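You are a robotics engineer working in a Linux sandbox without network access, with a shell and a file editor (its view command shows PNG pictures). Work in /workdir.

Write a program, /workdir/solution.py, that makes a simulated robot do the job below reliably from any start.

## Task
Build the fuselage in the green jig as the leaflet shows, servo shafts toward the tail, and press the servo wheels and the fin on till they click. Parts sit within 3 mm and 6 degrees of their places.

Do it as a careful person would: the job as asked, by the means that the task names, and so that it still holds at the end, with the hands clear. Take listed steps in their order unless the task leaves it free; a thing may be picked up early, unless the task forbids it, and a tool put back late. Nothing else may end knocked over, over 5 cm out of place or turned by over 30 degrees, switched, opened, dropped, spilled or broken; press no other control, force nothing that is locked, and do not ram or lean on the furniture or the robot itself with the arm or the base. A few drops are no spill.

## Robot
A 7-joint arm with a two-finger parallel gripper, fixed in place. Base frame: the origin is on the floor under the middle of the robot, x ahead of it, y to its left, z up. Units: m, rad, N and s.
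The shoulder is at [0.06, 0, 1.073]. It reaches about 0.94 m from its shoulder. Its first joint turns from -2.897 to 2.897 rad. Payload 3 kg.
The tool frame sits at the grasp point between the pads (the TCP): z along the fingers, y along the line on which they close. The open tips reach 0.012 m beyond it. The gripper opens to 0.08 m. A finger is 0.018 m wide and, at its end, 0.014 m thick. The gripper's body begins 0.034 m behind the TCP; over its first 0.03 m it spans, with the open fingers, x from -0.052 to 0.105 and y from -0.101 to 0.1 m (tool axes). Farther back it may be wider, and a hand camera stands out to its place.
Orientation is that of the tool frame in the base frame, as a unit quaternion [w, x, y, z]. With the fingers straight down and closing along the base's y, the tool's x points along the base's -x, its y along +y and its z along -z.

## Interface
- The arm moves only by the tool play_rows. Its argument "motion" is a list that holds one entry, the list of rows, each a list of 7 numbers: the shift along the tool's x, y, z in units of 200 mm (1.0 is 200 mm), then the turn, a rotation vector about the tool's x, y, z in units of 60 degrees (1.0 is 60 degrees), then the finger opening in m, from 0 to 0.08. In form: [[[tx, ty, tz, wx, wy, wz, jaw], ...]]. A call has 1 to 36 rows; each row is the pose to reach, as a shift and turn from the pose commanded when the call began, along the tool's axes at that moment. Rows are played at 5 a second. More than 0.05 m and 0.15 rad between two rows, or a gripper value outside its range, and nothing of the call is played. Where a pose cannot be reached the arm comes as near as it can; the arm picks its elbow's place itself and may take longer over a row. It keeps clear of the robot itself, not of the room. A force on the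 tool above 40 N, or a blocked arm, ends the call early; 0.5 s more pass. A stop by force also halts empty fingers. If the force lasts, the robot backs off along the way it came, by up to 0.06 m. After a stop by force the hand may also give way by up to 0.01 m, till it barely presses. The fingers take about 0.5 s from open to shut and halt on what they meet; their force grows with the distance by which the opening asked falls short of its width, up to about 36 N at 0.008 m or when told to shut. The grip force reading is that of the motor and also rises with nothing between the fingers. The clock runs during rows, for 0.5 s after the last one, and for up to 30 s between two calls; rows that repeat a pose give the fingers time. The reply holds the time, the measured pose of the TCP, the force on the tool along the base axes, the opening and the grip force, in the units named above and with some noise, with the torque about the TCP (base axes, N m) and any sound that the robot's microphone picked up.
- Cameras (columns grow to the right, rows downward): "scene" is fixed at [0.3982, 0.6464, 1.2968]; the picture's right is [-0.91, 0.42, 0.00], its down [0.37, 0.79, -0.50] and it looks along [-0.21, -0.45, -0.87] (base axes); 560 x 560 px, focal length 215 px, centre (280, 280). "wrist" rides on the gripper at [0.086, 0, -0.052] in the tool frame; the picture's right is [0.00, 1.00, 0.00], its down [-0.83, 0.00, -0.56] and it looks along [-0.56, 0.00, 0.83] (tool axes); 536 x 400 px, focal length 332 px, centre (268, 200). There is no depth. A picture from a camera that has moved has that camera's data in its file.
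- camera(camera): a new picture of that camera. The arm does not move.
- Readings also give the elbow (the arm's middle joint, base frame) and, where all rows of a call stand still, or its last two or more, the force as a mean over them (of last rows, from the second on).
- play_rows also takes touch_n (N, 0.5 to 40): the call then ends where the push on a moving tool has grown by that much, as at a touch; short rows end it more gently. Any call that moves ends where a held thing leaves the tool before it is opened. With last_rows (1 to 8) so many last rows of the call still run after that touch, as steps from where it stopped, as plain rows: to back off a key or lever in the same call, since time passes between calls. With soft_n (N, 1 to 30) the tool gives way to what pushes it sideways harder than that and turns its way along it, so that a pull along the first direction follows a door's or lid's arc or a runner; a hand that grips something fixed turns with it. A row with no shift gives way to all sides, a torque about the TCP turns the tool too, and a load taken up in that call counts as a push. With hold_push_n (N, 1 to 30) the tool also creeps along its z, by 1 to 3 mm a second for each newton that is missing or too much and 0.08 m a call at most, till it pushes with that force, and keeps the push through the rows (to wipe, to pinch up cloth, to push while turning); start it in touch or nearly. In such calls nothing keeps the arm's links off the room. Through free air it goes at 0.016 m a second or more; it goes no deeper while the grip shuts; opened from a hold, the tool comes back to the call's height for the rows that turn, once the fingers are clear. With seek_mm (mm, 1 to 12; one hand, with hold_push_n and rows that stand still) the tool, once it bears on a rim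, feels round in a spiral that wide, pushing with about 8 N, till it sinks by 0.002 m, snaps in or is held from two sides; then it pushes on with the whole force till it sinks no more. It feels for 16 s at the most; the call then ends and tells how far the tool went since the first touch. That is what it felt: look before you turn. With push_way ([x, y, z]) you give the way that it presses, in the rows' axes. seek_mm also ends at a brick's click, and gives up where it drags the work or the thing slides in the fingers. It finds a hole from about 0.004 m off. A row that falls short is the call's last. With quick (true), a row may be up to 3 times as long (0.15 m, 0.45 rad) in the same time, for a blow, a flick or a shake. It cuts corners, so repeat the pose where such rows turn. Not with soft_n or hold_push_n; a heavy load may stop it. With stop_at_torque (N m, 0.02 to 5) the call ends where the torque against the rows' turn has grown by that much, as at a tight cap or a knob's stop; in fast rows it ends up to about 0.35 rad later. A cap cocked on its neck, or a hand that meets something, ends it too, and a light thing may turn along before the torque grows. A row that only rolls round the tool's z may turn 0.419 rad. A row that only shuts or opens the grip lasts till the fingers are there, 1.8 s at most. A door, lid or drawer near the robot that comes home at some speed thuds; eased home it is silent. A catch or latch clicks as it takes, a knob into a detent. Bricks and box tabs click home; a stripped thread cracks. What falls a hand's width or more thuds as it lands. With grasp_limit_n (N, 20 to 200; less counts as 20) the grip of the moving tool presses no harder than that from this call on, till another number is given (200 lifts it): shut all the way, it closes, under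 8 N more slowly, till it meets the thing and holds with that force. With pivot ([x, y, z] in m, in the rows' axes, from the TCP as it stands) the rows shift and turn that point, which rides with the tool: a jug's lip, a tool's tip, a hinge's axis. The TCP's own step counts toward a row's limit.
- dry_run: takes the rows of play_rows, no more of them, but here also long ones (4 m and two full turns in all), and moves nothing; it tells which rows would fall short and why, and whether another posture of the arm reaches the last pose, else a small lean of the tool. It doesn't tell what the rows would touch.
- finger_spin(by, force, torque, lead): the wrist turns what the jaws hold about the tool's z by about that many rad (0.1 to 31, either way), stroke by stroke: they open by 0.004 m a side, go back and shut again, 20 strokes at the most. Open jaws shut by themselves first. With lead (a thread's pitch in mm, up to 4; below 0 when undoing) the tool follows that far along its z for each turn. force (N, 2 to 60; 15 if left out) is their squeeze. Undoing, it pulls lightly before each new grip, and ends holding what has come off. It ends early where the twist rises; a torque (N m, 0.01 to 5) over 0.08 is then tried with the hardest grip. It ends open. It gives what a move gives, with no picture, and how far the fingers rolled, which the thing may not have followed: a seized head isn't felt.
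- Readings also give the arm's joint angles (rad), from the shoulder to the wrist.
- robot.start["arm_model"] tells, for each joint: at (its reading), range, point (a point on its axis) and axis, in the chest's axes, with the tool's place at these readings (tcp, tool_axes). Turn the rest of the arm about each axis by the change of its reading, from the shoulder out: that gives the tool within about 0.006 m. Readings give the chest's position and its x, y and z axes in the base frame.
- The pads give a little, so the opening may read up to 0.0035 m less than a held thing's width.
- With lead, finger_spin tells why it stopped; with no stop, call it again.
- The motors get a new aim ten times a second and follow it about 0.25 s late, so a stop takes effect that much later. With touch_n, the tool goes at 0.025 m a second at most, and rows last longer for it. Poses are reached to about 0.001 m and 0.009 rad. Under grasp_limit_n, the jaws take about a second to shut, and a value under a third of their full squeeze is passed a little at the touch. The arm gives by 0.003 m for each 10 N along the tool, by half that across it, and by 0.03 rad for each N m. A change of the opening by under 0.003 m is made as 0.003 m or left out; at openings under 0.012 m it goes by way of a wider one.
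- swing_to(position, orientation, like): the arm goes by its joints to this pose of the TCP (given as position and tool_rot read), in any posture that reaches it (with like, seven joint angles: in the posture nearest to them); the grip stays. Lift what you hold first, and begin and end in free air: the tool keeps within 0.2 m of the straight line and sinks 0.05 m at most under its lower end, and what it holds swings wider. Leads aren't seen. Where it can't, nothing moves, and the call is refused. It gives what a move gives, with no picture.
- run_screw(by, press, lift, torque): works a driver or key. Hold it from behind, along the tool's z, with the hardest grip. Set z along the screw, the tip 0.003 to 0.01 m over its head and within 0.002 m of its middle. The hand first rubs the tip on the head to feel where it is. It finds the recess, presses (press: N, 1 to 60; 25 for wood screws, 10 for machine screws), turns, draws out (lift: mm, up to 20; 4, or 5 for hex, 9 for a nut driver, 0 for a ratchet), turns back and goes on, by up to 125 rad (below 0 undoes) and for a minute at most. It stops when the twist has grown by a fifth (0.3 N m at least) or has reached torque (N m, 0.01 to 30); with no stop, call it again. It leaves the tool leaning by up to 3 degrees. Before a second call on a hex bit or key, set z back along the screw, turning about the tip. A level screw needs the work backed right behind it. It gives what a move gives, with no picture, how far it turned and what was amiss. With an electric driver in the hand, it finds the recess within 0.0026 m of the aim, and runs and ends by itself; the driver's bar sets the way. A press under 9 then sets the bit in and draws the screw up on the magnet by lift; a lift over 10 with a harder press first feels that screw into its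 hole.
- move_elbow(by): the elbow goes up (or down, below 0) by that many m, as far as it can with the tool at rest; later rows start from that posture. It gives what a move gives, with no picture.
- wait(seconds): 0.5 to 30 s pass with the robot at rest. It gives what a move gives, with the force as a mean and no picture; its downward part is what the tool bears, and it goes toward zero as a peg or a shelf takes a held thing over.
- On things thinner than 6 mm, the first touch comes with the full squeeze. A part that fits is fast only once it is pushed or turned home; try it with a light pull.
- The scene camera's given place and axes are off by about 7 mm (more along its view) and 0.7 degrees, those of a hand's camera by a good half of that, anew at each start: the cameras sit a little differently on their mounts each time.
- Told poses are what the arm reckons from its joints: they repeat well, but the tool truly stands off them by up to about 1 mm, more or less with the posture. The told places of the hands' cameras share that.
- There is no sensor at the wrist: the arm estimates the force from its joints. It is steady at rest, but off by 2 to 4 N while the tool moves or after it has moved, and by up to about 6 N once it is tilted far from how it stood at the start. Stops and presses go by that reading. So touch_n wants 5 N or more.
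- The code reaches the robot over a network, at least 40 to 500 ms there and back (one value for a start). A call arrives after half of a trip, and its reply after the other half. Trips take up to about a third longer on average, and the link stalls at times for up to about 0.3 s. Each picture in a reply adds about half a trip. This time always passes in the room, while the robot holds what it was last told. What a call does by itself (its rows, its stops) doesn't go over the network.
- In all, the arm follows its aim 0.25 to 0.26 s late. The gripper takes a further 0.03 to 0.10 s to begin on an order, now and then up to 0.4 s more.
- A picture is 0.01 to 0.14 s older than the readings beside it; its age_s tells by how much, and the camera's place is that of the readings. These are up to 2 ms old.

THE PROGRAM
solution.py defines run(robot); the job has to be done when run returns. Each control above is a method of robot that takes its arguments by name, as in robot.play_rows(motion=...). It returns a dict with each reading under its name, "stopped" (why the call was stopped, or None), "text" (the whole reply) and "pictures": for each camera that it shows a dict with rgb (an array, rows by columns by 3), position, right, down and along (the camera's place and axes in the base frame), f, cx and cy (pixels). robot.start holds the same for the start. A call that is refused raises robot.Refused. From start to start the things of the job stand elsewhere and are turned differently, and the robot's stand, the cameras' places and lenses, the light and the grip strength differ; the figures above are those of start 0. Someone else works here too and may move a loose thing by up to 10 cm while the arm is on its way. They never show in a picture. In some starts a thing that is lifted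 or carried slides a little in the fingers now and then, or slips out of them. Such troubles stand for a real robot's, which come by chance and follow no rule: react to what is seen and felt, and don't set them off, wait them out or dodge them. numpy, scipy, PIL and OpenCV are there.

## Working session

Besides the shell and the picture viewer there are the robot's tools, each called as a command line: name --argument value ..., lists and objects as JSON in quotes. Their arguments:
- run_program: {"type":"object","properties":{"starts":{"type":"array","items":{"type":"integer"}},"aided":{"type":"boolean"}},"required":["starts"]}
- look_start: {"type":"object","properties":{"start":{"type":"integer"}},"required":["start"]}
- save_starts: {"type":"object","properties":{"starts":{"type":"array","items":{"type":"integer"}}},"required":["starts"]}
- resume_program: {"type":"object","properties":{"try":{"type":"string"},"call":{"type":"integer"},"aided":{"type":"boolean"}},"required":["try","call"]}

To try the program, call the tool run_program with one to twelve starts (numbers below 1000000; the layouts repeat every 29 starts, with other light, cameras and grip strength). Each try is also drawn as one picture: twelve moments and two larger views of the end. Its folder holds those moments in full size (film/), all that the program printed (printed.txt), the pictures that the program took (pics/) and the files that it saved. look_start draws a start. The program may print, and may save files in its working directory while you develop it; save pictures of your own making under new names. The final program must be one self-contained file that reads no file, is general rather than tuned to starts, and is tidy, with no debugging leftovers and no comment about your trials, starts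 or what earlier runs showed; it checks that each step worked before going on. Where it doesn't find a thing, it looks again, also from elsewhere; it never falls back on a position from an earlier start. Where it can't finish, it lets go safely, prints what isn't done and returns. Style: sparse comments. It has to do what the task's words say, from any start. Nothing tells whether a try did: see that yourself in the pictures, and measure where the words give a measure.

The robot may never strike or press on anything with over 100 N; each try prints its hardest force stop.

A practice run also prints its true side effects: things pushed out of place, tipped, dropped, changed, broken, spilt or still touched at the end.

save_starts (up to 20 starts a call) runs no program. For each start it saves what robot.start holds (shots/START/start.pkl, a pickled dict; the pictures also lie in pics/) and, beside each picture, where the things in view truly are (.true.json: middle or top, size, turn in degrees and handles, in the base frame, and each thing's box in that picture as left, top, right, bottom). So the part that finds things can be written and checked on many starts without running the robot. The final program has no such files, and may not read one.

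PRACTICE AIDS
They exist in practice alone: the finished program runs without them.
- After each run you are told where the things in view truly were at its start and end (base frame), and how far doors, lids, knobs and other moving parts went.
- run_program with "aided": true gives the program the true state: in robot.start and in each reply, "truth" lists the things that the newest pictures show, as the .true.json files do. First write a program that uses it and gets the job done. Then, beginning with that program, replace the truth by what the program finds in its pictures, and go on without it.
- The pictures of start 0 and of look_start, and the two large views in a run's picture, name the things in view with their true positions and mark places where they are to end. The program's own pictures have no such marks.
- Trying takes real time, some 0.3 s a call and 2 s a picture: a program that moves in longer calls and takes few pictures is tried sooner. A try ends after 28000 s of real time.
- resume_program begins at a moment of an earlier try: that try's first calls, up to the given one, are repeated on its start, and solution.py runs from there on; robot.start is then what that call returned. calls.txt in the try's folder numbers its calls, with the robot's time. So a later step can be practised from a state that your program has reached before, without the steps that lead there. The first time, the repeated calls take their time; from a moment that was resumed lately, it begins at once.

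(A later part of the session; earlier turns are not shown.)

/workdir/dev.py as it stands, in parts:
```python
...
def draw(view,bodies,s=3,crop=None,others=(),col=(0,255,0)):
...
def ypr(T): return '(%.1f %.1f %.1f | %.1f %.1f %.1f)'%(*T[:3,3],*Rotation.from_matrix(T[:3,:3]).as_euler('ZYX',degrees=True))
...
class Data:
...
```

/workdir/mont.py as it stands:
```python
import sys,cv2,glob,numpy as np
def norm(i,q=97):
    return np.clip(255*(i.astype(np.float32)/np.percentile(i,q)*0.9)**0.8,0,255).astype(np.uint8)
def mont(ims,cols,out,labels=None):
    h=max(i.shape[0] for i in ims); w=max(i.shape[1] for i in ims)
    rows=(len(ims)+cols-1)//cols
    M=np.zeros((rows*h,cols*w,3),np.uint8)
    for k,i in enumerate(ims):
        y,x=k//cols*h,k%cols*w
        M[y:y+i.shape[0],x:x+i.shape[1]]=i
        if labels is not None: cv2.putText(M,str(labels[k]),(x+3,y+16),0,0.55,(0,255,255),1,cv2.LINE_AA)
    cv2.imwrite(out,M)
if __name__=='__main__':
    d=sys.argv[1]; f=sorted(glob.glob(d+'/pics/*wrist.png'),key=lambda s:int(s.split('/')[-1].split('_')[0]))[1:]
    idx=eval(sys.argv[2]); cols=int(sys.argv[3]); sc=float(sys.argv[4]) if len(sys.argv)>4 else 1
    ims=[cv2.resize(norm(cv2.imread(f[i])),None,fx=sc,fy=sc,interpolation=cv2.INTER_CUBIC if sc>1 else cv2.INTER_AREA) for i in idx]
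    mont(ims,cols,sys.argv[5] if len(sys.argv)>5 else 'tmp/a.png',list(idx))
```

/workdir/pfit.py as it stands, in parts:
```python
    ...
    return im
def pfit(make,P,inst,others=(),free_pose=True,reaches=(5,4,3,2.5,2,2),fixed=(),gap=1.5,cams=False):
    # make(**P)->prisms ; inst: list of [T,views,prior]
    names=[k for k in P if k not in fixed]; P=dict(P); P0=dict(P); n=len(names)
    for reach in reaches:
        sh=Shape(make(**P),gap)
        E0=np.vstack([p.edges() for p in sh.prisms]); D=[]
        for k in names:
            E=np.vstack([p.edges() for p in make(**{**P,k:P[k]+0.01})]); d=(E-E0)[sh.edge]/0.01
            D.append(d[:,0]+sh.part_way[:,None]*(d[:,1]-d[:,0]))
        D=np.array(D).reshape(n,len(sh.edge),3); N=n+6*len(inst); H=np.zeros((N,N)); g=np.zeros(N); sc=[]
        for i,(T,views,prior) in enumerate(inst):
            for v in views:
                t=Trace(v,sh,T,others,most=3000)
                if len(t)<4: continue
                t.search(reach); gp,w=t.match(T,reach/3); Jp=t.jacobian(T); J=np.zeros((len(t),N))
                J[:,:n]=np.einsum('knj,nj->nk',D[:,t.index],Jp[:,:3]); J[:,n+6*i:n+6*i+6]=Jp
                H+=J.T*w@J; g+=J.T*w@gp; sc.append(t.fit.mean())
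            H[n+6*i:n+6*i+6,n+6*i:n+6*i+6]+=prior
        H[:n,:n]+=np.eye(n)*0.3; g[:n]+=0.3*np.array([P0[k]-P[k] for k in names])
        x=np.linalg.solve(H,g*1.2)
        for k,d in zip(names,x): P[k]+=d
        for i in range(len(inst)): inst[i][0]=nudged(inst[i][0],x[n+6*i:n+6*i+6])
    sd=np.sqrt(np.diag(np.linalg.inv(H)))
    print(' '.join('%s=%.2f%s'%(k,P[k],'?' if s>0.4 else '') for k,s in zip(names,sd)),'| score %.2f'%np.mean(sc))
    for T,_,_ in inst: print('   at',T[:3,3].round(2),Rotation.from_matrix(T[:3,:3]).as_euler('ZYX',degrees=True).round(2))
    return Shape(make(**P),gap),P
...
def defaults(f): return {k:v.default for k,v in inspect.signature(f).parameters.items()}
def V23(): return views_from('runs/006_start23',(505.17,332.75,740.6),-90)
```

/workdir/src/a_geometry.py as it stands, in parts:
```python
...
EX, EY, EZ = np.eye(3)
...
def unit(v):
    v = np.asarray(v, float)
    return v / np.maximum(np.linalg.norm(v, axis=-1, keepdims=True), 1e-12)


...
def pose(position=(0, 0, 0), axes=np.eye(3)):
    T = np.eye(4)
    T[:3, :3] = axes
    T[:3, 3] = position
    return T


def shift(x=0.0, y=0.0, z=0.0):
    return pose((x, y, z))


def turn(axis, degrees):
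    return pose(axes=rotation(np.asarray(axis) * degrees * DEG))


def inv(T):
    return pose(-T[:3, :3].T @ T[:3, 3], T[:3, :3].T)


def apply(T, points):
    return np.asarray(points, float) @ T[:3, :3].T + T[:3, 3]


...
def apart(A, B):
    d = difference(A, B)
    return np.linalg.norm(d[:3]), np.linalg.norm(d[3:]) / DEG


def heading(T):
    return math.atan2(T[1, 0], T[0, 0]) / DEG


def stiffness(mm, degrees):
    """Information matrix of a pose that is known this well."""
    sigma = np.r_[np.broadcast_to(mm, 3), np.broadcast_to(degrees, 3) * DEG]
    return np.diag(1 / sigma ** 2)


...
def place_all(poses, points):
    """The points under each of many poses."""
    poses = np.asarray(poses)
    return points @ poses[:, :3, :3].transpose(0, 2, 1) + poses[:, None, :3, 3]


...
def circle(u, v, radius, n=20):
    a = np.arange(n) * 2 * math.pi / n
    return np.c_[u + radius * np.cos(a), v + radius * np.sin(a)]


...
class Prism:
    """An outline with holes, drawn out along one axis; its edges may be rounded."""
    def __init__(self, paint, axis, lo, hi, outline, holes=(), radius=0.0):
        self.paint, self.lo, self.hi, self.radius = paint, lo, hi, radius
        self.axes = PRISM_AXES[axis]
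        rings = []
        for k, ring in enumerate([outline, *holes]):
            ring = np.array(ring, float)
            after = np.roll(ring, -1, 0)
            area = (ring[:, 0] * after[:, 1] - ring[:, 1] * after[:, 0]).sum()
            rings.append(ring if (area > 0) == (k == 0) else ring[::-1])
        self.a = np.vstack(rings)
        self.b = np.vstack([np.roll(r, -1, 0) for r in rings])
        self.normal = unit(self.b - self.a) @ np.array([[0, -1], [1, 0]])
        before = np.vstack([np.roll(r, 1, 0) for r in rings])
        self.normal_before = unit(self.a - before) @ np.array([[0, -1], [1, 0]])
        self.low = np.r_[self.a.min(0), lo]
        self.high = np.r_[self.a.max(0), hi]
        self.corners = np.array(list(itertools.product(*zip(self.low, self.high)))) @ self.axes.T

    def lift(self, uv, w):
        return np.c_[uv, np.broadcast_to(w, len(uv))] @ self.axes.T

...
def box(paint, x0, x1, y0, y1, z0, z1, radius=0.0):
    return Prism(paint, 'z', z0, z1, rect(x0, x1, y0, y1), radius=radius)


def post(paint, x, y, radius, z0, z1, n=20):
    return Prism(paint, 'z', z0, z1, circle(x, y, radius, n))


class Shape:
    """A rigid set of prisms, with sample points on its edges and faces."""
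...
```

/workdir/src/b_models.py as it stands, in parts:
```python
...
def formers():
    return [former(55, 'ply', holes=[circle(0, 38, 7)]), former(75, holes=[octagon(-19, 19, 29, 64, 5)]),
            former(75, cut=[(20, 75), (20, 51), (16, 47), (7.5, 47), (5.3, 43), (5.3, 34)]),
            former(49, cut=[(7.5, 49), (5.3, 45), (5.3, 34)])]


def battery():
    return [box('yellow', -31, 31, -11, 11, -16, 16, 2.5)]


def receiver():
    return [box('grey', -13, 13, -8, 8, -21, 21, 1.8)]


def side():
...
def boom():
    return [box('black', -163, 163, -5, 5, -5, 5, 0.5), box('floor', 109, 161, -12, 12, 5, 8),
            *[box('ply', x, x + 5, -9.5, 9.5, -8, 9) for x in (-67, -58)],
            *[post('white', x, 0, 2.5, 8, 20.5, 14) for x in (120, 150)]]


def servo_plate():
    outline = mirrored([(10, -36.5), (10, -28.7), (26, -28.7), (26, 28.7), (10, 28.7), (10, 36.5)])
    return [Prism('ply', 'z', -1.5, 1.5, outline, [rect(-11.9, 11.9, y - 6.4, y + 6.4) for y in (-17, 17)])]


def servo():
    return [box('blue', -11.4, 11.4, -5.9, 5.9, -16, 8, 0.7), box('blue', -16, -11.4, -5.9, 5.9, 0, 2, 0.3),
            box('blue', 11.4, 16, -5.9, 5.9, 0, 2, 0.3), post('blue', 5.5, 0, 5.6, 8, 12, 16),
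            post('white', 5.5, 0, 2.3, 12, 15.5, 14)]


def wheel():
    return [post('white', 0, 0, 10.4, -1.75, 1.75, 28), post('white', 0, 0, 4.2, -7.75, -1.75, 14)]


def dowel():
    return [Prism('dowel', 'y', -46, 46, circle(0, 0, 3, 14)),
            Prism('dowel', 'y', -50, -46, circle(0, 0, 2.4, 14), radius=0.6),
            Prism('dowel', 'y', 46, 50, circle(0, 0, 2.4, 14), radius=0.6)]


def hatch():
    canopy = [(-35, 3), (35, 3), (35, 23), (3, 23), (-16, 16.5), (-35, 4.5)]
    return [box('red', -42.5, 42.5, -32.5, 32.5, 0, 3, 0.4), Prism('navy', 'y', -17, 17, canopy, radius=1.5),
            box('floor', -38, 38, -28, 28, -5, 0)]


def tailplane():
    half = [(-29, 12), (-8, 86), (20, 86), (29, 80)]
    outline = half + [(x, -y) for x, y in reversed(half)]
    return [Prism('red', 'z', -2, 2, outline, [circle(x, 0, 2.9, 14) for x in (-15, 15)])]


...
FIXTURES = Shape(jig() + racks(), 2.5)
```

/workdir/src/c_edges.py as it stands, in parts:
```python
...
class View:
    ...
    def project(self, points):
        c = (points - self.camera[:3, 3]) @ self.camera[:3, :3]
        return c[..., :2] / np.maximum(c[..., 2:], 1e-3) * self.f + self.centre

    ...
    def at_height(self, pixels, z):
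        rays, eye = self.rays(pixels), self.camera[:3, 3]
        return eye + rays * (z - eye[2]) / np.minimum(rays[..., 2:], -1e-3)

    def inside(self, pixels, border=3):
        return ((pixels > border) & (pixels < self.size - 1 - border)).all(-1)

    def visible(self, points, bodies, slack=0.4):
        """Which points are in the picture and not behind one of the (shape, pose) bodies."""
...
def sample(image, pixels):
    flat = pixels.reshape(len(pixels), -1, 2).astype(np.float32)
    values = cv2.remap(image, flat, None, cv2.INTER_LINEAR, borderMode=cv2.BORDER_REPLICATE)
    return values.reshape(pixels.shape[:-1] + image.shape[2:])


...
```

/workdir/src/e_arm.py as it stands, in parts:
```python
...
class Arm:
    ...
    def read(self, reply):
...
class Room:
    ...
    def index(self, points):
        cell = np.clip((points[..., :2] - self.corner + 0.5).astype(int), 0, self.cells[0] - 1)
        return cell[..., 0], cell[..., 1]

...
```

View /workdir/tmp/a.png

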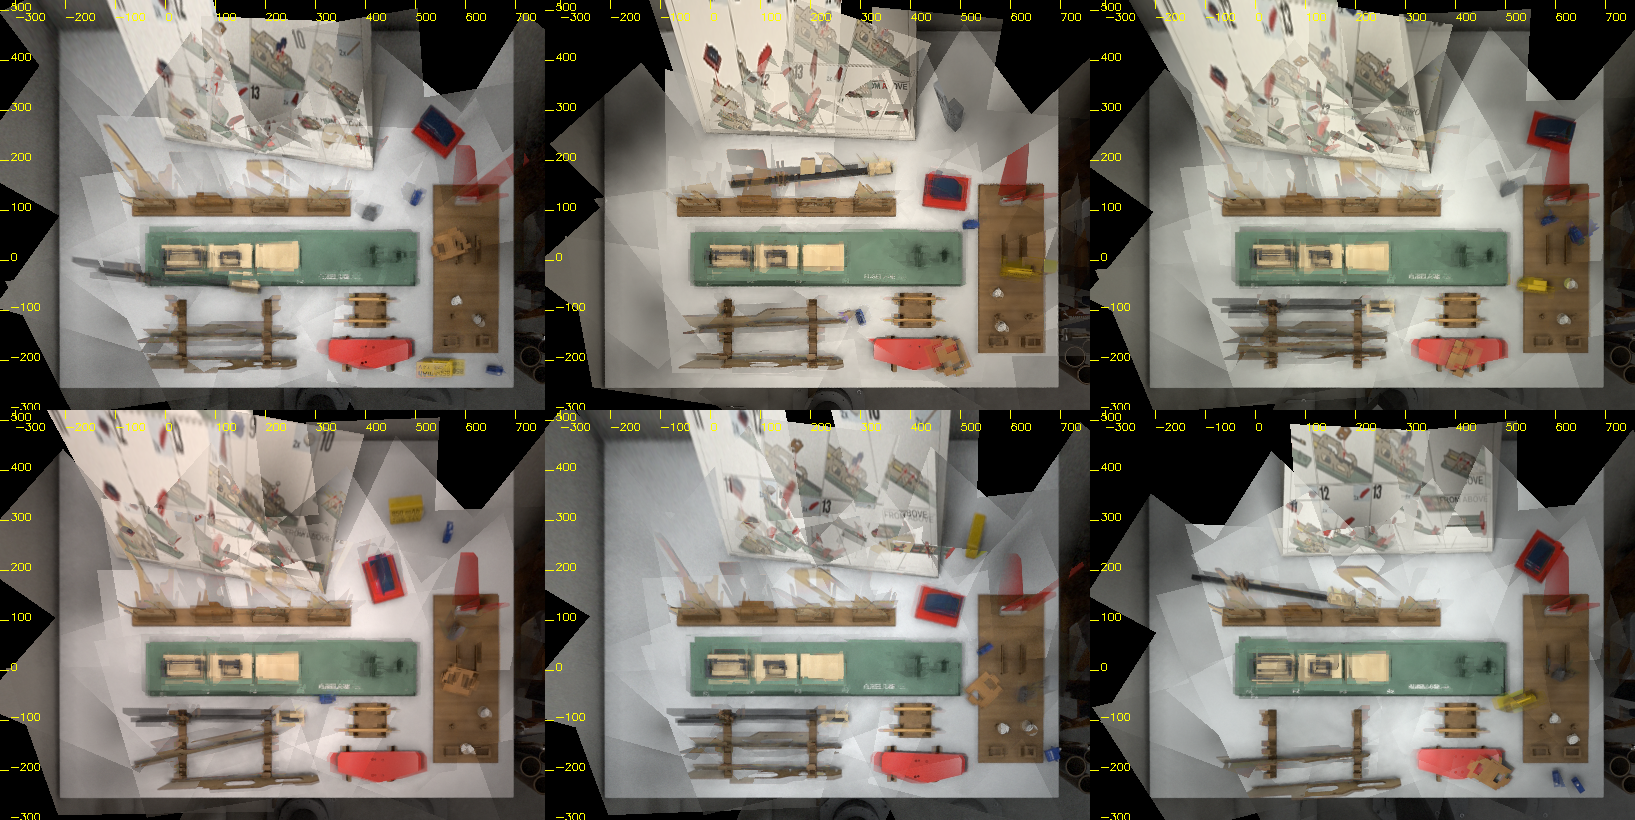

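```bash
cd /workdir
cat >> src/b_models.py <<'E'
TABLE = Shape([box('table', -212, 697, -255, 455, -20, 0)], 40)
LEAFLET = Shape([box('paper', -210, 210, 0, 3, 0, 297)], 6)
LEAFLET_LEAN = turn(EX, -29)
E
cat > src/c_search.py <<'E'


# ---------------------------------------------------------------- looking for parts

# log of red over green, of blue over green, and of brightness, all against the table's
PAINTS = {'table': (0, 0, 0), 'paper': (0.02, -0.05, 0), 'green': (-0.24, -0.16, -0.55), 'floor': (0.14, -0.27, 0),
          'rack': (0.29, -0.4, -0.9), 'wood': (0.18, -0.3, -0.5), 'ply': (0.37, -0.53, -0.7),
          'dowel': (0.3, -0.5, -0.4), 'black': (0, 0.01, -1.35), 'grey': (-0.02, 0.02, -0.7),
          'white': (0.04, -0.03, -0.2), 'red': (1.2, -0.13, -0.85), 'navy': (-0.2, 0.3, -1.4),
          'blue': (-0.19, 0.53, -1.1), 'yellow': (0.23, -1.3, -0.8)}
LABELS = {paint: k for k, paint in enumerate([*PAINTS, 'beyond', 'hand'])}
RANDOM = np.random.default_rng(0)


class Clues:
    """A view at half size, compared with the bodies that are known to be in it."""

    def __init__(self, view, bodies):
        self.view = view
        small = cv2.resize(view.smooth, None, fx=0.5, fy=0.5, interpolation=cv2.INTER_AREA)
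        self.labels = np.full(small.shape[:2], LABELS['beyond'], np.uint8)
        self.outlines = np.zeros_like(self.labels)
        self.add([(TABLE, np.eye(4)), (FIXTURES, np.eye(4)), *bodies])
        logs = np.log(small + 6)
        light = logs.mean(2)
        known = self.labels < len(PAINTS)
        expected = np.array([*PAINTS.values(), (0, 0, 0), (0, 0, 0)], np.float32)[self.labels]
        tones = np.dstack([logs[..., 0] - logs[..., 1], logs[..., 2] - logs[..., 1], light])
        plain = np.isin(self.labels, [LABELS[p] for p in ('table', 'green', 'floor')]) & (small.max(2) < 250)
        self.tones = tones - np.median((tones - expected)[plain if plain.sum() > 300 else ...].reshape(-1, 3), 0)
        self.noise = 0.9 / np.exp(light)
        shade = np.where(known, self.tones[..., 2] - expected[..., 2], -0.2)
        window = int(view.f * 22 / max(view.camera[2, 3], 100)) * 2 + 1
        self.tones[..., 2] -= (cv2.medianBlur(np.clip(shade * 50 + 170, 0, 255).astype(np.uint8), window) - 170.0) / 50
        dx, dy = (cv2.Sobel(np.log(view.smooth + 20), -1, *way) / 8 for way in ((1, 0), (0, 1)))
        slant = np.dstack([(dy * dy - dx * dx).sum(2), -2 * (dx * dy).sum(2)])
        slant /= (np.linalg.norm(slant, axis=2) + 0.07 ** 2)[..., None]
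        self.slant = cv2.resize(slant, None, fx=0.5, fy=0.5, interpolation=cv2.INTER_AREA)

    def add(self, bodies):
        view = self.view
        prisms = [(apply(T, p.corners)[:, 2].max(), p, T) for shape, T in bodies for p in shape.prisms]
        fingers = [(1e3, p, view.camera @ T) for shape, T in view.hand for p in shape.prisms]
        for _, prism, T in sorted(prisms, key=lambda entry: entry[0]) + fingers:
            faces = self.faces(prism, T)
            cv2.fillPoly(self.outlines, faces[:len(prism.rings)], 0, shift=2)
            for face in [faces[:len(prism.rings)], *([f] for f in faces[len(prism.rings):])]:
                cv2.fillPoly(self.labels, face, LABELS[prism.paint], shift=2)
            cv2.polylines(self.outlines, faces, True, 1, 2, shift=2)
        self.maps = {}

    def faces(self, prism, T):
        """The rings of the near end, then the near sides, in quarters of the small picture's pixels."""
        to_camera = inv(self.view.camera) @ T
        eye = inv(to_camera)[:3, 3] @ prism.axes
        near = prism.hi if eye[2] > prism.lo else prism.lo
        ends = [[prism.lift(corner, w) for corner in (prism.a, prism.b)] for w in (prism.lo, prism.hi)]
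        sides = np.stack([*ends[0], *ends[1][::-1]], 1)[((eye[:2] - prism.a) * prism.normal).sum(1) > 0]
        polygons = [apply(to_camera, face) for face in [*(prism.lift(ring, near) for ring in prism.rings), *sides]]
        return [((c[:, :2] / c[:, 2:] * self.view.f + self.view.centre - 0.5) * 2).astype(np.int32)
                for c in map(in_front, polygons)]

    def density(self, paint):
        tone = np.array(PAINTS[paint], np.float32)
        depth = np.linalg.norm(tone[:2])
        u, v = tone[:2] / depth if depth else (1, 0)
        a, b, light = (self.tones - tone).transpose(2, 0, 1)
        gloss = 0.3 if paint in ('red', 'navy', 'blue', 'yellow') else 0.13
        base = 0.012 if paint == 'table' else 0.02
        spreads = (base + gloss * depth + self.noise, base + gloss * depth / 4 + self.noise,
                   0.16 if paint == 'table' else 0.25 if paint in ('rack', 'green', 'floor', 'paper') else 0.4)
        misfit = sum((x / s) ** 2 for x, s in zip((a * u + b * v, b * u - a * v, light), spreads))
        return (1 + misfit / 6) ** -4.5 / (15 * spreads[0] * spreads[1] * spreads[2])

    def evidence(self, paint):
        """From -1 to 1: how much better the paint explains each pixel than what is known to be there."""
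        if 'known' not in self.maps:
            known = np.zeros(self.labels.shape, np.float32)
            for name, label in LABELS.items():
                there = cv2.dilate((self.labels == label).astype(np.uint8), np.ones((3, 3), np.uint8))
                if name in PAINTS and there.any():
                    known = np.maximum(known, self.density(name) * there)
            self.maps['known'] = known
        if paint not in self.maps:
            own, known = self.density(paint), self.maps['known']
            trust = np.ones(len(LABELS), np.float32)
            trust[[LABELS['paper'], LABELS['beyond'], LABELS['hand']]] = 0.5, 0.3, 0
            self.maps[paint] = (own - known - 0.1) / (own + known + 0.2) * trust[self.labels]
        return self.maps[paint]

    def layers(self, paints, blur):
        """The paints' evidence and the unexplained edges, blurred by some mm, with an empty border."""
        fresh = np.where(self.labels == LABELS['hand'], 0, 1 - 0.6 * self.outlines)[..., None].astype(np.float32)
        stack = np.dstack([*(self.evidence(p) for p in paints), self.slant * fresh])
        sigma = max(0.5, blur * self.view.f / 2 / max(self.view.camera[2, 3], 100))
        stack = cv2.GaussianBlur(stack, (0, 0), sigma)
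        stack[..., -2:] *= 0.7 + 1.2 * sigma
        return np.pad(stack, ((1, 1), (1, 1), (0, 0)))


def in_front(polygon, near=20):
    """A polygon in a camera's axes, cut off where it comes too near."""
    ahead = polygon[:, 2] > near
    if ahead.all():
        return polygon
    kept = []
    for a, b in zip(polygon, np.roll(polygon, -1, 0)):
        kept += [a] if a[2] > near else []
        kept += [a + (b - a) * (near - a[2]) / (b[2] - a[2])] if (a[2] > near) != (b[2] > near) else []
    return np.array(kept or [(-1e3, 0, near)])


class Scorer:
    """Rates many poses of a shape at once by a few of its surface and edge points."""

    def __init__(self, shape, clues, blur, count):
        paints = sorted(set(shape.skin_paint))
        skin = RANDOM.choice(len(shape.skin), count)
        share = shape.share * np.where(shape.bend < 0.87, 1, 0.15)
        edge = RANDOM.choice(len(shape.points), count, p=share / share.sum())
        self.points = np.c_[np.vstack([shape.skin[skin], shape.points[edge]]), np.ones(2 * count)].T.astype(np.float32)
        normals = np.vstack([shape.skin_normal[skin], shape.n1[edge], shape.n2[edge]])
        feet = np.vstack([shape.skin[skin], shape.points[edge], shape.points[edge]])
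        self.planes = np.c_[normals, -(normals * feet).sum(1)].T.astype(np.float32)
        self.tangent = shape.tangent[edge].T.astype(np.float32)
        self.sharp = (shape.bend[edge] < 0.87) * np.float32(0.4)
        self.paint = np.searchsorted(paints, shape.skin_paint[skin])
        self.layers = [(c.view, c.layers(paints, blur)) for c in clues]
        self.middle, self.count = shape.middle, count

    def __call__(self, poses):
        total, views, n = np.zeros(len(poses)), np.zeros(len(poses)), self.count
        middles = place_all(poses, self.middle[None])[:, 0]
        for view, layers in self.layers:
            shown = np.flatnonzero(view.inside(view.project(middles), -40))
            to_camera = (inv(view.camera) @ poses[shown])[:, :3].astype(np.float32)
            x, y, z = (to_camera @ self.points).transpose(1, 0, 2)
            z = np.maximum(z, 20)
            x, y = x / z, y / z
            rows, columns, depth = layers.shape
            cell = (np.clip(y * (view.f / 2) + (view.centre[1] + 2.5) / 2, 0, rows - 1).astype(np.int32) * columns
                    + np.clip(x * (view.f / 2) + (view.centre[0] + 2.5) / 2, 0, columns - 1).astype(np.int32)) * depth
            eye = -np.einsum('nij,ni->nj', to_camera[..., :3], to_camera[..., 3])
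            facing = (eye @ self.planes[:3] + self.planes[3]) / np.linalg.norm(eye - self.middle, axis=1)[:, None]
            flat = layers.ravel()
            colour = flat[cell[:, :n] + self.paint]
            tx, ty, tz = (to_camera[..., :3] @ self.tangent).transpose(1, 0, 2)
            tx, ty = tx - x[:, n:] * tz, ty - y[:, n:] * tz
            slant = ((tx * tx - ty * ty) * flat[cell[:, n:] + depth - 2]
                     + 2 * tx * ty * flat[cell[:, n:] + depth - 1]) / (np.hypot(tx, ty) + 1e-6)
            one, other = facing[:, n:2 * n] > 0, facing[:, 2 * n:] > 0
            total[shown] += (4 * (colour * np.maximum(facing[:, :n], 0)).mean(1)
                             + 2.5 * (slant * ((one != other) + (one & other) * self.sharp)).mean(1))
            views[shown] += (colour != 0).mean(1)
        return total / (views + 0.7)


def proposals(shape, clues, count):
    """Random resting poses that put the shape over pixels of its own paint."""
    names, areas = np.unique(shape.skin_paint, return_counts=True)
    paint = names[areas.argmax()]
    odds = [(np.maximum(cv2.blur(c.evidence(paint), (2, 2)) - 0.3, 0) + 0.01 * (1 - c.outlines) * (c.labels == 0)
             * np.linalg.norm(c.slant, axis=2) ** 2 + 1e-6).ravel() * (c.labels.ravel() < len(PAINTS)) for c in clues]
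    source = RANDOM.choice(len(clues), count, p=unit(np.sqrt([float(o.sum()) + 1e-9 for o in odds])) ** 2)
    faces = np.array([(0, 0, 0)] * 9 + [(1, 0, 0), (-1, 0, 0)] * 2 + [(0, 1, 0), (0, -1, 0), (2, 0, 0)]) * math.pi / 2
    lean = RANDOM.normal(size=(count, 3)) * (0.4, 0.4, 0) * RANDOM.choice([0, 0, 0.3, 1], (count, 1))
    axes = (Rotation.from_rotvec(RANDOM.uniform(0, 2 * math.pi, (count, 1)) * EZ) * Rotation.from_rotvec(lean)
            * Rotation.from_rotvec(RANDOM.choice(faces, count))).as_matrix()
    poses = np.tile(np.eye(4), (count, 1, 1))
    poses[:, :3, :3] = axes
    rest = np.where(RANDOM.random(count) < 0.85, RANDOM.choice([0, 0, 4, 4, 8, 16], count), RANDOM.uniform(0, 80, count))
    poses[:, 2, 3] = rest - (axes[:, 2] @ shape.corners.T).min(1)
    spots = np.einsum('nij,nj->ni', axes, RANDOM.choice(shape.skin[shape.skin_paint == paint], count))
    for k, (clue, chance) in enumerate(zip(clues, odds)):
        mine = source == k
        cells = np.searchsorted(np.cumsum(chance, dtype=float), RANDOM.random(mine.sum()) * chance.sum(dtype=float))
        pixels = np.c_[cells % clue.labels.shape[1], cells // clue.labels.shape[1]] * 2 + 0.5
        heights = (poses[mine, 2, 3] + spots[mine, 2])[:, None]
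        poses[mine, :2, 3] = (clue.view.at_height(pixels, heights) - spots[mine])[:, :2]
    middles = place_all(poses, shape.middle[None])[:, 0, :2]
    return poses[((middles > TABLE.low[:2]) & (middles < TABLE.high[:2])).all(1)]


def climb(shape, poses, clues, level=False):
    """Improves the best of many poses by ever smaller random steps, and returns the few that lead."""
    half = (shape.high - shape.low) / 2
    arms = np.sqrt((half ** 2).sum() - half ** 2) + 4
    pace = min(6.0, 2.5 + half.max() / 20)
    scorer = Scorer(shape, clues, 0.6 * pace, 48)
    scores = scorer(poses)
    for k, (kept, tries, size) in enumerate([(120, 10, 1), (60, 14, 1), (36, 20, 0.8), (24, 24, 0.6), (16, 30, 0.45),
                                             (12, 36, 0.3), (8, 40, 0.2), (8, 40, 0.15)]):
        if k == 3:
            scorer = Scorer(shape, clues, 1.0, 150)
        poses = poses[np.argsort(-scores)[:kept]]
        steps = RANDOM.normal(size=(len(poses), tries, 6)) * (RANDOM.random((len(poses), tries, 6)) < 0.5) * pace * size
        steps[:, 0] = 0
        steps = steps.reshape(-1, 6)
        children = np.repeat(poses, tries, 0)
        middles = place_all(children, shape.middle[None])[:, 0] + steps[:, :3] * (1, 1, 0.6 * (not level))
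        if level:
            children[:, :3, :3] = Rotation.from_rotvec(steps[:, 5:] / arms[2] * EZ).as_matrix() @ children[:, :3, :3]
        else:
            children[:, :3, :3] = children[:, :3, :3] @ Rotation.from_rotvec(steps[:, 3:] / arms).as_matrix()
        children[:, :3, 3] = middles - children[:, :3, :3] @ shape.middle
        scores = scorer(children).reshape(-1, tries)
        poses, scores = children[np.arange(len(poses)) * tries + scores.argmax(1)], scores.max(1)
    order = np.argsort(-scores)
    return poses[order], scores[order]
E
python3 - <<'E'
s=open('src/a_geometry.py').read()
s=s.replace("        self.a = np.vstack(rings)\n","        self.rings, self.a = rings, np.vstack(rings)\n")
open('src/a_geometry.py','w').write(s)
E
cat > tmp/t6.py <<'E'
exec(open('/workdir/dev.py').read())
n=int(sys.argv[1]); D=Data(n); t0=time.time()
C=[Clues(v,[]) for v in D.survey]; print('clues',time.time()-t0); t0=time.time()
P=np.array([shift(x,y)@turn(EZ,a)@LEAFLET_LEAN for x,y,a in RANDOM.uniform((50,150,-20),(330,290,20),(3000,3))])
p,s=climb(LEAFLET,P,C,level=True); print(time.time()-t0)
for a,b in zip(p[:4],s): print(ypr(a),b.round(2))
f=Fit(LEAFLET,p[0],D.survey,prior=stiffness(10,5)); print(ypr(f.pose),f.score)
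for c in C: c.add([(LEAFLET,f.pose)])
ims=[]
for k in (0,5,7,9):
    c=C[k]; ims+=[cv2.resize(draw(c.view,[(LEAFLET,f.pose)],1),None,fx=.5,fy=.5,interpolation=cv2.INTER_AREA),cv2.applyColorMap(c.labels*15,cv2.COLORMAP_JET)*(1-c.outlines[...,None]//1*0)]
    ims+=[np.dstack([((c.evidence(p)+1)*127).astype(np.uint8)]*3) for p in ('wood','ply','black','grey','white')]
mont(ims,7,'tmp/a.png')
E
python3 tmp/t6.py 29
```

```text
clues 0.2785916328430176
0.1866462230682373
(206.5 212.0 0.0 | -8.0 0.0 -29.0) 0.99
(206.6 212.0 0.0 | -8.0 0.0 -29.0) 0.99
(206.4 212.1 0.0 | -8.0 0.0 -29.0) 0.99
(206.6 214.4 0.0 | -7.5 0.0 -29.0) 0.97
(207.3 207.5 5.4 | -8.4 0.0 -29.3) 0.7178382716268015
```

View /workdir/tmp/a.png

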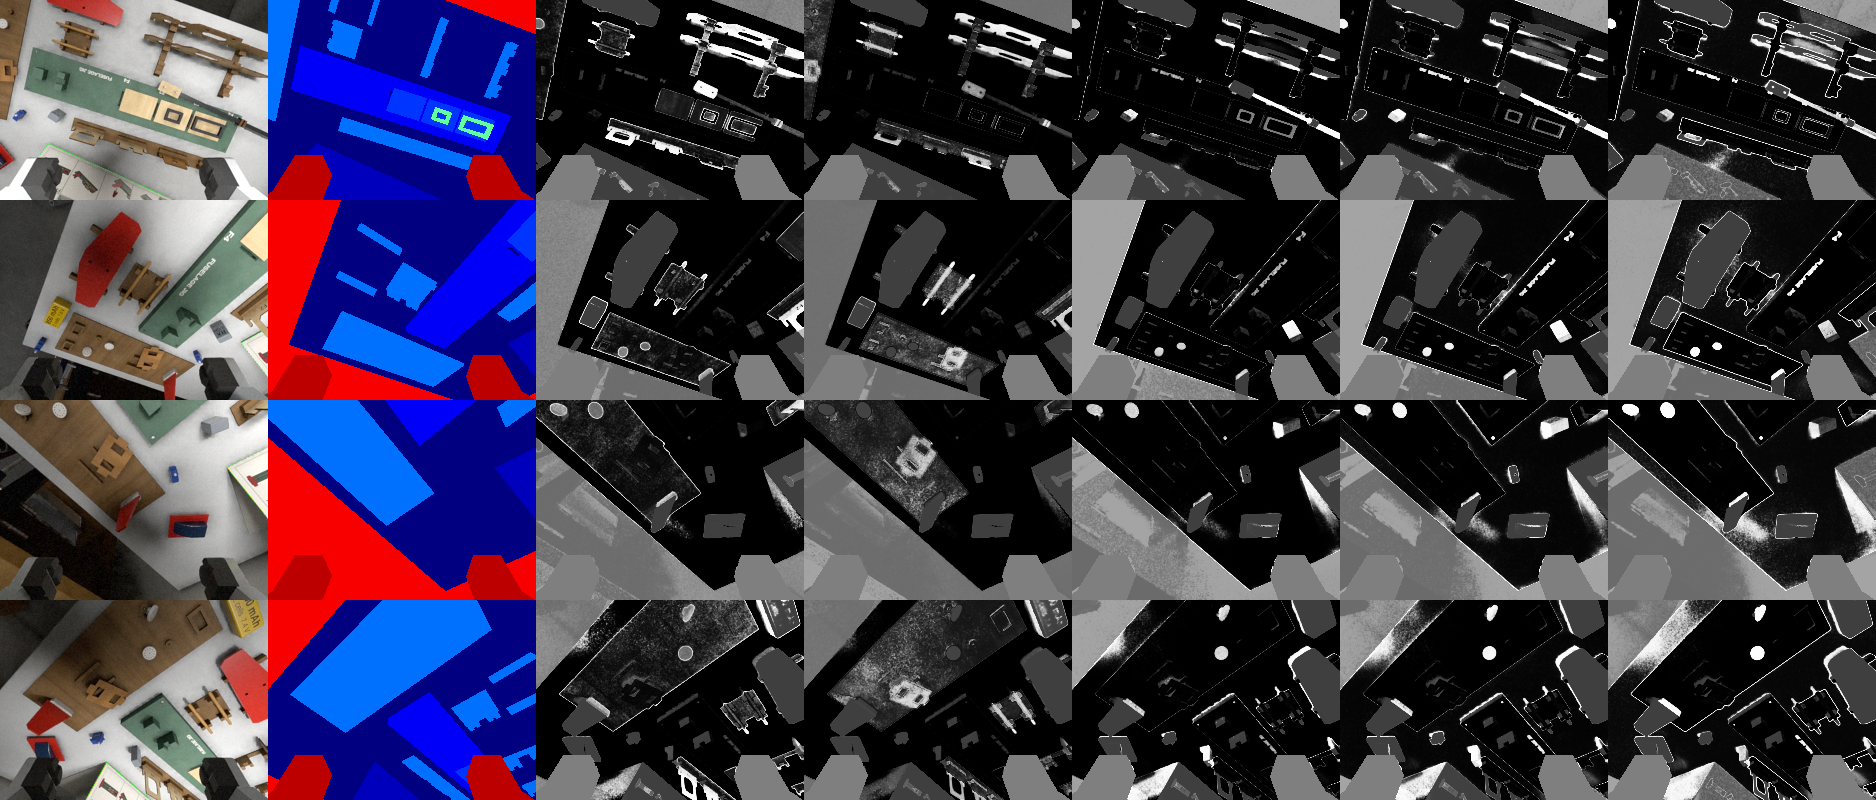

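```bash
cd /workdir; cat >> src/c_search.py <<'E'


CUBE_TURNS = [pose(axes=R) for R in Rotation.create_group('O').as_matrix()]


def agreement(shape, T, clues, others):
    """From -1 to 1: how well the colours in the views go with the shape at this pose."""
    picks = np.arange(0, len(shape.skin), 1 + len(shape.skin) // 500)
    points, normals, paints = apply(T, shape.skin[picks]), shape.skin_normal[picks] @ T[:3, :3].T, shape.skin_paint[picks]
    total, area = 0.0, 1.0
    for clue in clues:
        facing = (unit(clue.view.camera[:3, 3] - points) * normals).sum(1)
        shown = facing > 0.1
        shown[shown] = clue.view.visible(points[shown], [(shape, T), *others])
        for paint in set(paints[shown]):
            mine = shown & (paints == paint)
            total += facing[mine] @ sample(clue.evidence(paint), clue.view.project(points[mine]) / 2 - 0.25)
            area += facing[mine].sum()
    return total / area


def best_views(clues, shape, T, count=4):
    """The views that show most of a body, and from nearest."""
    points = apply(T, shape.skin[::1 + len(shape.skin) // 40])

    def worth(clue):
        return clue.view.visible(points, []).mean() ** 2 / np.linalg.norm(clue.view.camera[:3, 3] - points.mean(0))

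    return sorted([c for c in clues if worth(c) > 0], key=worth)[-count:]


class Sighting:
    """A pose of a shape, fitted to the views and rated by its edges and colours."""

    def __init__(self, shape, guess, clues, others, prior=None, reaches=(5, 3, 2.5)):
        fit = Fit(shape, guess, [c.view for c in clues], others, prior, reaches)
        self.pose, self.information, self.edges = fit.pose, fit.information, fit.score
        self.colours = agreement(shape, fit.pose, clues, others)
        self.quality = self.edges + 0.4 * self.colours


def search(shape, clues, others, hints=()):
    """The best sighting of a shape anywhere in the views."""
    poses, _ = climb(shape, np.array([*proposals(shape, clues, 5000), *hints] or [np.eye(4)]), clues)
    about = [shift(*shape.middle) @ R @ shift(*-shape.middle) for R in CUBE_TURNS]
    near = best_views(clues, shape, poses[0], 5)
    turned, _ = climb(shape, np.array([poses[0] @ R for R in about]), near)
    leaders = []
    for T in [*turned[:3], *poses[:3], *hints]:
        if all(max(apart(T, other)) > 3 for other in leaders):
            leaders.append(T)
    sightings = [Sighting(shape, T, best_views(clues, shape, T, 5), others, stiffness(3, 8)) for T in leaders]
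    return max(sightings, key=lambda s: s.quality)
E
cat > tmp/t7.py <<'E'
exec(open('/workdir/dev.py').read())
K=[(n,f,[shift(x,105,4)@turn(EZ,90)]) for n,f,x in zip(('firewall','window former','forked former','low former'),formers(),(97,321,-15,209))]
K+=[('wing dowel',dowel(),[shift(410,y,19)@turn(EZ,90)]) for y in (-80,-120)]
K+=[('tailplane',tailplane(),[]),('tail fin',fin(),[]),('nose hatch',hatch(),[]),('small battery',battery(),[]),('micro servo',servo(),[]),('micro servo',servo(),[]),
   ('fuselage side',side(),[]),('fuselage side',side(),[]),('tail boom',boom(),[]),('servo plate',servo_plate(),[]),('receiver',receiver(),[]),('servo wheel',wheel(),[]),('servo wheel',wheel(),[])]
K=[(n,Shape(p,1.5 if 'servo' in n else 2),h) for n,p,h in K]
for n in map(int,sys.argv[1:]):
    D=Data(n); t0=time.time()
    C=[Clues(v,[]) for v in D.survey]
    P=np.array([shift(x,y)@turn(EZ,a)@LEAFLET_LEAN for x,y,a in RANDOM.uniform((50,150,-20),(330,290,20),(3000,3))])
    p,s=climb(LEAFLET,P,C,level=True); B=[(FIXTURES,np.eye(4)),(LEAFLET,p[0])]
    for c in C: c.add(B[1:])
    out=['leaf %s %.2f'%(ypr(p[0]),s[0])]; R=[]
    for name,sh,h in K:
        s=Sighting(sh,h[0],best_views(C,sh,h[0]),B,stiffness(3,3)) if h else search(sh,C,B)
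        B.append((sh,s.pose)); R.append((name,s.pose))
        for c in C: c.add(B[-1:])
        m=apply(s.pose,sh.middle); ts=[t for t in D.things if t['name']==name]
        msg='%s %.2f %.2f'%(name.split()[-1][:5],s.edges,s.colours)
        tilt=np.degrees(np.arccos(np.clip(s.pose[2,2],-1,1)))
        t=min(ts,key=lambda t:np.linalg.norm(t['at']-m)) if ts else None
        if t is None or ('wheel' in name and len(ts)<2 and np.linalg.norm(t['at']-m)>10): msg+=' [%d %d %d t%d]'%(*m,tilt)
        else:
            per=360 if name in('micro servo','nose hatch','tail boom','fuselage side','tailplane','tail fin') else 180
            dy=(heading(s.pose)-t['hd']+per/2)%per-per/2
            if name in ('small battery','receiver','servo plate'): tilt=min(tilt,180-tilt)
            if np.linalg.norm(t['at']-m)>3.5 or (abs(dy)>4 and 'wheel' not in name) or (abs(tilt-t['tilt'])>4 and 'dowel' not in name): msg+=' BAD d%.0f y%.0f t%.0f/%d'%(np.linalg.norm(t['at']-m),dy,tilt,t['tilt'])
            elif s.edges>0.4 and s.colours>0.3: continue
        out.append(msg)
    print(n,'%.0fs'%(time.time()-t0),' | '.join(out),flush=True)
    pickle.dump((p[0],R),open(f'tmp/found{n}.pkl','wb'))
E
export OMP_NUM_THREADS=1 OPENBLAS_NUM_THREADS=1; python3 tmp/t7.py 29 30 31 32 33 > tmp/o1 & python3 tmp/t7.py 34 35 36 37 38 > tmp/o2; wait; cat tmp/o1 tmp/o2
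```

```text
29 11s leaf (206.5 212.0 0.0 | -8.0 0.0 -29.0) 0.99 | tailp 0.74 0.55 BAD d1 y0 t179/0 | batte 0.52 0.22 | plate 0.64 0.29 | wheel 0.61 0.94 BAD d7 y-72 t173/0 | wheel 0.75 0.92 [623 -115 13 t63]
30 10s leaf (160.1 178.8 0.0 | 7.5 0.0 -29.0) 1.02 | dowel 0.79 0.64 BAD d4 y0 t4/9 | tailp 0.67 0.17 | fin 0.71 0.46 [603 115 45 t0] | wheel 0.86 0.93 [593 -111 9 t10] | wheel 0.83 0.89 [634 -51 9 t11]
31 11s leaf (200.4 248.1 0.0 | -2.0 0.0 -29.0) 1.29 | dowel 0.80 0.61 BAD d5 y0 t4/9 | tailp 0.65 0.29 | fin 0.70 0.46 [603 115 45 t0] | wheel 0.86 0.90 [580 -131 8 t0] | wheel 0.84 0.89 [570 -65 9 t9]
32 11s leaf (283.1 238.4 0.0 | 3.6 0.0 -29.0) 1.00 | fin 0.60 0.51 [603 115 44 t0] | wheel 0.83 0.97 [585 -122 9 t7] | wheel 0.83 0.95 [595 -66 9 t4]
33 12s leaf (142.5 202.5 0.0 | -8.8 0.0 -29.0) 1.09 | tailp 0.69 0.24 | fin 0.63 0.58 [603 115 45 t0] | wheel 0.85 0.95 [612 -117 9 t9] | wheel 0.81 0.92 [626 -49 9 t9]
34 12s leaf (109.6 190.1 0.0 | -10.1 0.0 -29.0) 0.93 | batte 0.58 0.56 BAD d2 y-2 t4/0 | plate 0.69 0.16 | recei 0.47 0.26 | wheel 0.83 0.95 BAD d2 y-6 t8/0 | wheel 0.83 0.96 BAD d2 y34 t7/0
35 11s leaf (274.2 230.5 0.0 | -11.6 0.0 -29.0) 1.13 | fin 0.62 0.57 [603 115 45 t0] | hatch 0.63 0.50 BAD d4 y1 t1/0 | boom 0.44 0.61 BAD d4 y-0 t3/0 | plate 0.61 0.27 | wheel 0.81 0.93 [631 -65 9 t7] | wheel 0.85 0.95 [586 -108 9 t8]
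36 10s leaf (209.3 230.6 0.0 | 2.4 0.0 -29.0) 1.25 | wheel 0.83 0.92 BAD d1 y60 t10/0 | wheel 0.81 0.91 BAD d1 y-68 t7/0
37 11s leaf (247.7 207.6 0.0 | -6.2 0.0 -29.0) 1.29 | fin 0.64 0.59 [603 115 45 t0] | servo 0.44 0.61 BAD d3 y-180 t83/90 | plate 0.57 0.29 | wheel 0.86 0.96 [585 -117 9 t7] | wheel 0.79 0.91 [631 -111 17 t9]
38 10s leaf (282.7 232.3 0.0 | 1.2 0.0 -29.0) 0.88 | tailp 0.66 0.33 BAD d0 y0 t179/0 | servo 0.65 0.73 BAD d2 y-180 t173/0 | wheel 0.85 0.96 BAD d2 y-63 t9/0 | wheel 0.81 0.97 BAD d2 y-71 t7/0
```

```bash
cd /workdir; cat > tmp/t8.py <<'E'
exec(open('/workdir/dev.py').read())
src=open('pfit.py').read(); exec(src[src.index('def pfit'):src.index('def V23')])
Ds={n:Data(n) for n in (30,31,36,38,34)}
def inst(name,ns,sh,tilt=0.05,z=3):
    I=[]
    for n in ns:
        D=Ds[n]
        for t,vs in D.close:
            if t['name']==name and t['tilt']<2:
                I.append([pose(t['at'])@turn(EZ,t['hd'])@pose(-sh.middle),vs+sorted(D.survey,key=lambda v:np.linalg.norm(v.camera[:3,3]-t['at']))[:5],stiffness((3,3,z),(tilt,tilt,5))])
    return I
def w(r=10.4,t=1.75,b=-1.75): return [post('white',0,0,r,b,t,28),post('white',0,0,4.2,-7.75,-1.75,14)]
I=inst('servo wheel',(36,38),Shape(wheel())); 
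for i in I: i[0][2,3]=11.75; i[2]=stiffness((3,3,.05),(.05,.05,.05))
sw,_=pfit(w,defaults(w),I,gap=1); ims=[draw(v,[(sw,I[0][0])],8,400) for v in I[0][1][:2]]
def b(x=31,y=11,z=16): return [box('yellow',-x,x,-y,y,-z,z,2.5)]
I=inst('small battery',(30,31,36),Shape(battery())); sb,_=pfit(b,defaults(b),I); ims+=[draw(I[1][1][0],[(sb,I[1][0])],3,400)]
def r(x=13,y=8,z=21): return [box('grey',-x,x,-y,y,-z,z,1.8)]
I=inst('receiver',(30,31,36),Shape(receiver())); sb,_=pfit(r,defaults(r),I); ims+=[draw(I[2][1][0],[(sb,I[2][0])],5,400)]
def s(x=11.4,y=5.9,top=8,tab=16,t1=2,t0=0,dr=5.6,dz=12,sx=5.5,sr=2.3,sz=15.5): return [box('blue', -x, x, -y, y, -16, top, 0.7), box('blue', -tab, -x, -y, y, t0, t1, 0.3), box('blue', x, tab, -y, y, t0, t1, 0.3), post('blue', sx, 0, dr, top, dz, 16), post('white', sx, 0, sr, dz, sz, 14)]
I=inst('micro servo',(30,31,36),Shape(servo())); sb,_=pfit(s,defaults(s),I,gap=1); ims+=[draw(I[k][1][j],[(sb,I[k][0])],6,400) for k,j in ((1,0),(3,1))]
def d(r=3,a=46,e=50,r2=2.4): return [Prism('dowel', 'y', -a, a, circle(0, 0, r, 14)),Prism('dowel', 'y', -e, -a, circle(0, 0, r2, 14), radius=0.6), Prism('dowel', 'y', a, e, circle(0, 0, r2, 14), radius=0.6)]
v=Ds[31].survey[6]; ims+=[draw(v,[(Shape(dowel()),shift(410,y,19)@turn(EZ,90)) for y in (-80,-120)],3,400)]
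v=Ds[31].survey[10]; ims+=[draw(v,[(Shape(formers()[0]),shift(97,105,4)@turn(EZ,90))],4,400)]
mont(ims,4,'tmp/a.png')
E
python3 tmp/t8.py
```

```text
r=10.57 t=1.03 b=1.04 | score 0.88
   at [576.81 -81.9   11.71] [-2.199e+01  2.000e-02 -1.000e-02]
   at [583.26 -32.62  11.7 ] [ 9.01  0.02 -0.01]
   at [ 631.71 -136.32   11.86] [ 0.02 -0.02  0.01]
   at [594.18 -96.69  11.77] [-7.98 -0.    0.02]
x=30.82 y=10.97 z=15.62 | score 0.57
   at [547.71 -20.59  19.84] [ 7.228e+01 -1.200e-01  7.000e-02]
   at [607.55 -24.42  20.13] [-6.58 -0.08 -0.07]
   at [651.51 -50.79  20.26] [-1.136e+02  9.000e-02  2.000e-01]
x=12.90 y=7.97 z=20.94 | score 0.51
   at [647.44  -8.1   25.07] [-8.375e+01  4.000e-02  1.500e-01]
   at [486.12 270.57  20.71] [-45.56  -0.05   0.08]
   at [540.15 295.17  21.06] [ 4.59 -0.   -0.06]
x=11.29 y=5.90 top=7.46 tab=15.98 t1=1.39 t0=0.12 dr=5.63 dz=11.52 sx=5.49 sr=2.14 sz=14.58 | score 0.55
   at [489.82 -93.71  16.49] [-8.238e+01 -7.000e-02  1.000e-02]
   at [ 298.51 -116.13   16.36] [ 1.1043e+02  9.0000e-02 -4.0000e-02]
   at [515.97  67.9   16.55] [-1.7805e+02  2.0000e-02 -3.0000e-02]
   at [ 490.31 -102.84   16.5 ] [-8.387e+01 -8.000e-02 -1.000e-02]
   at [ 571.78 -231.69   16.56] [-5.769e+01  1.000e-02 -1.000e-02]
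```

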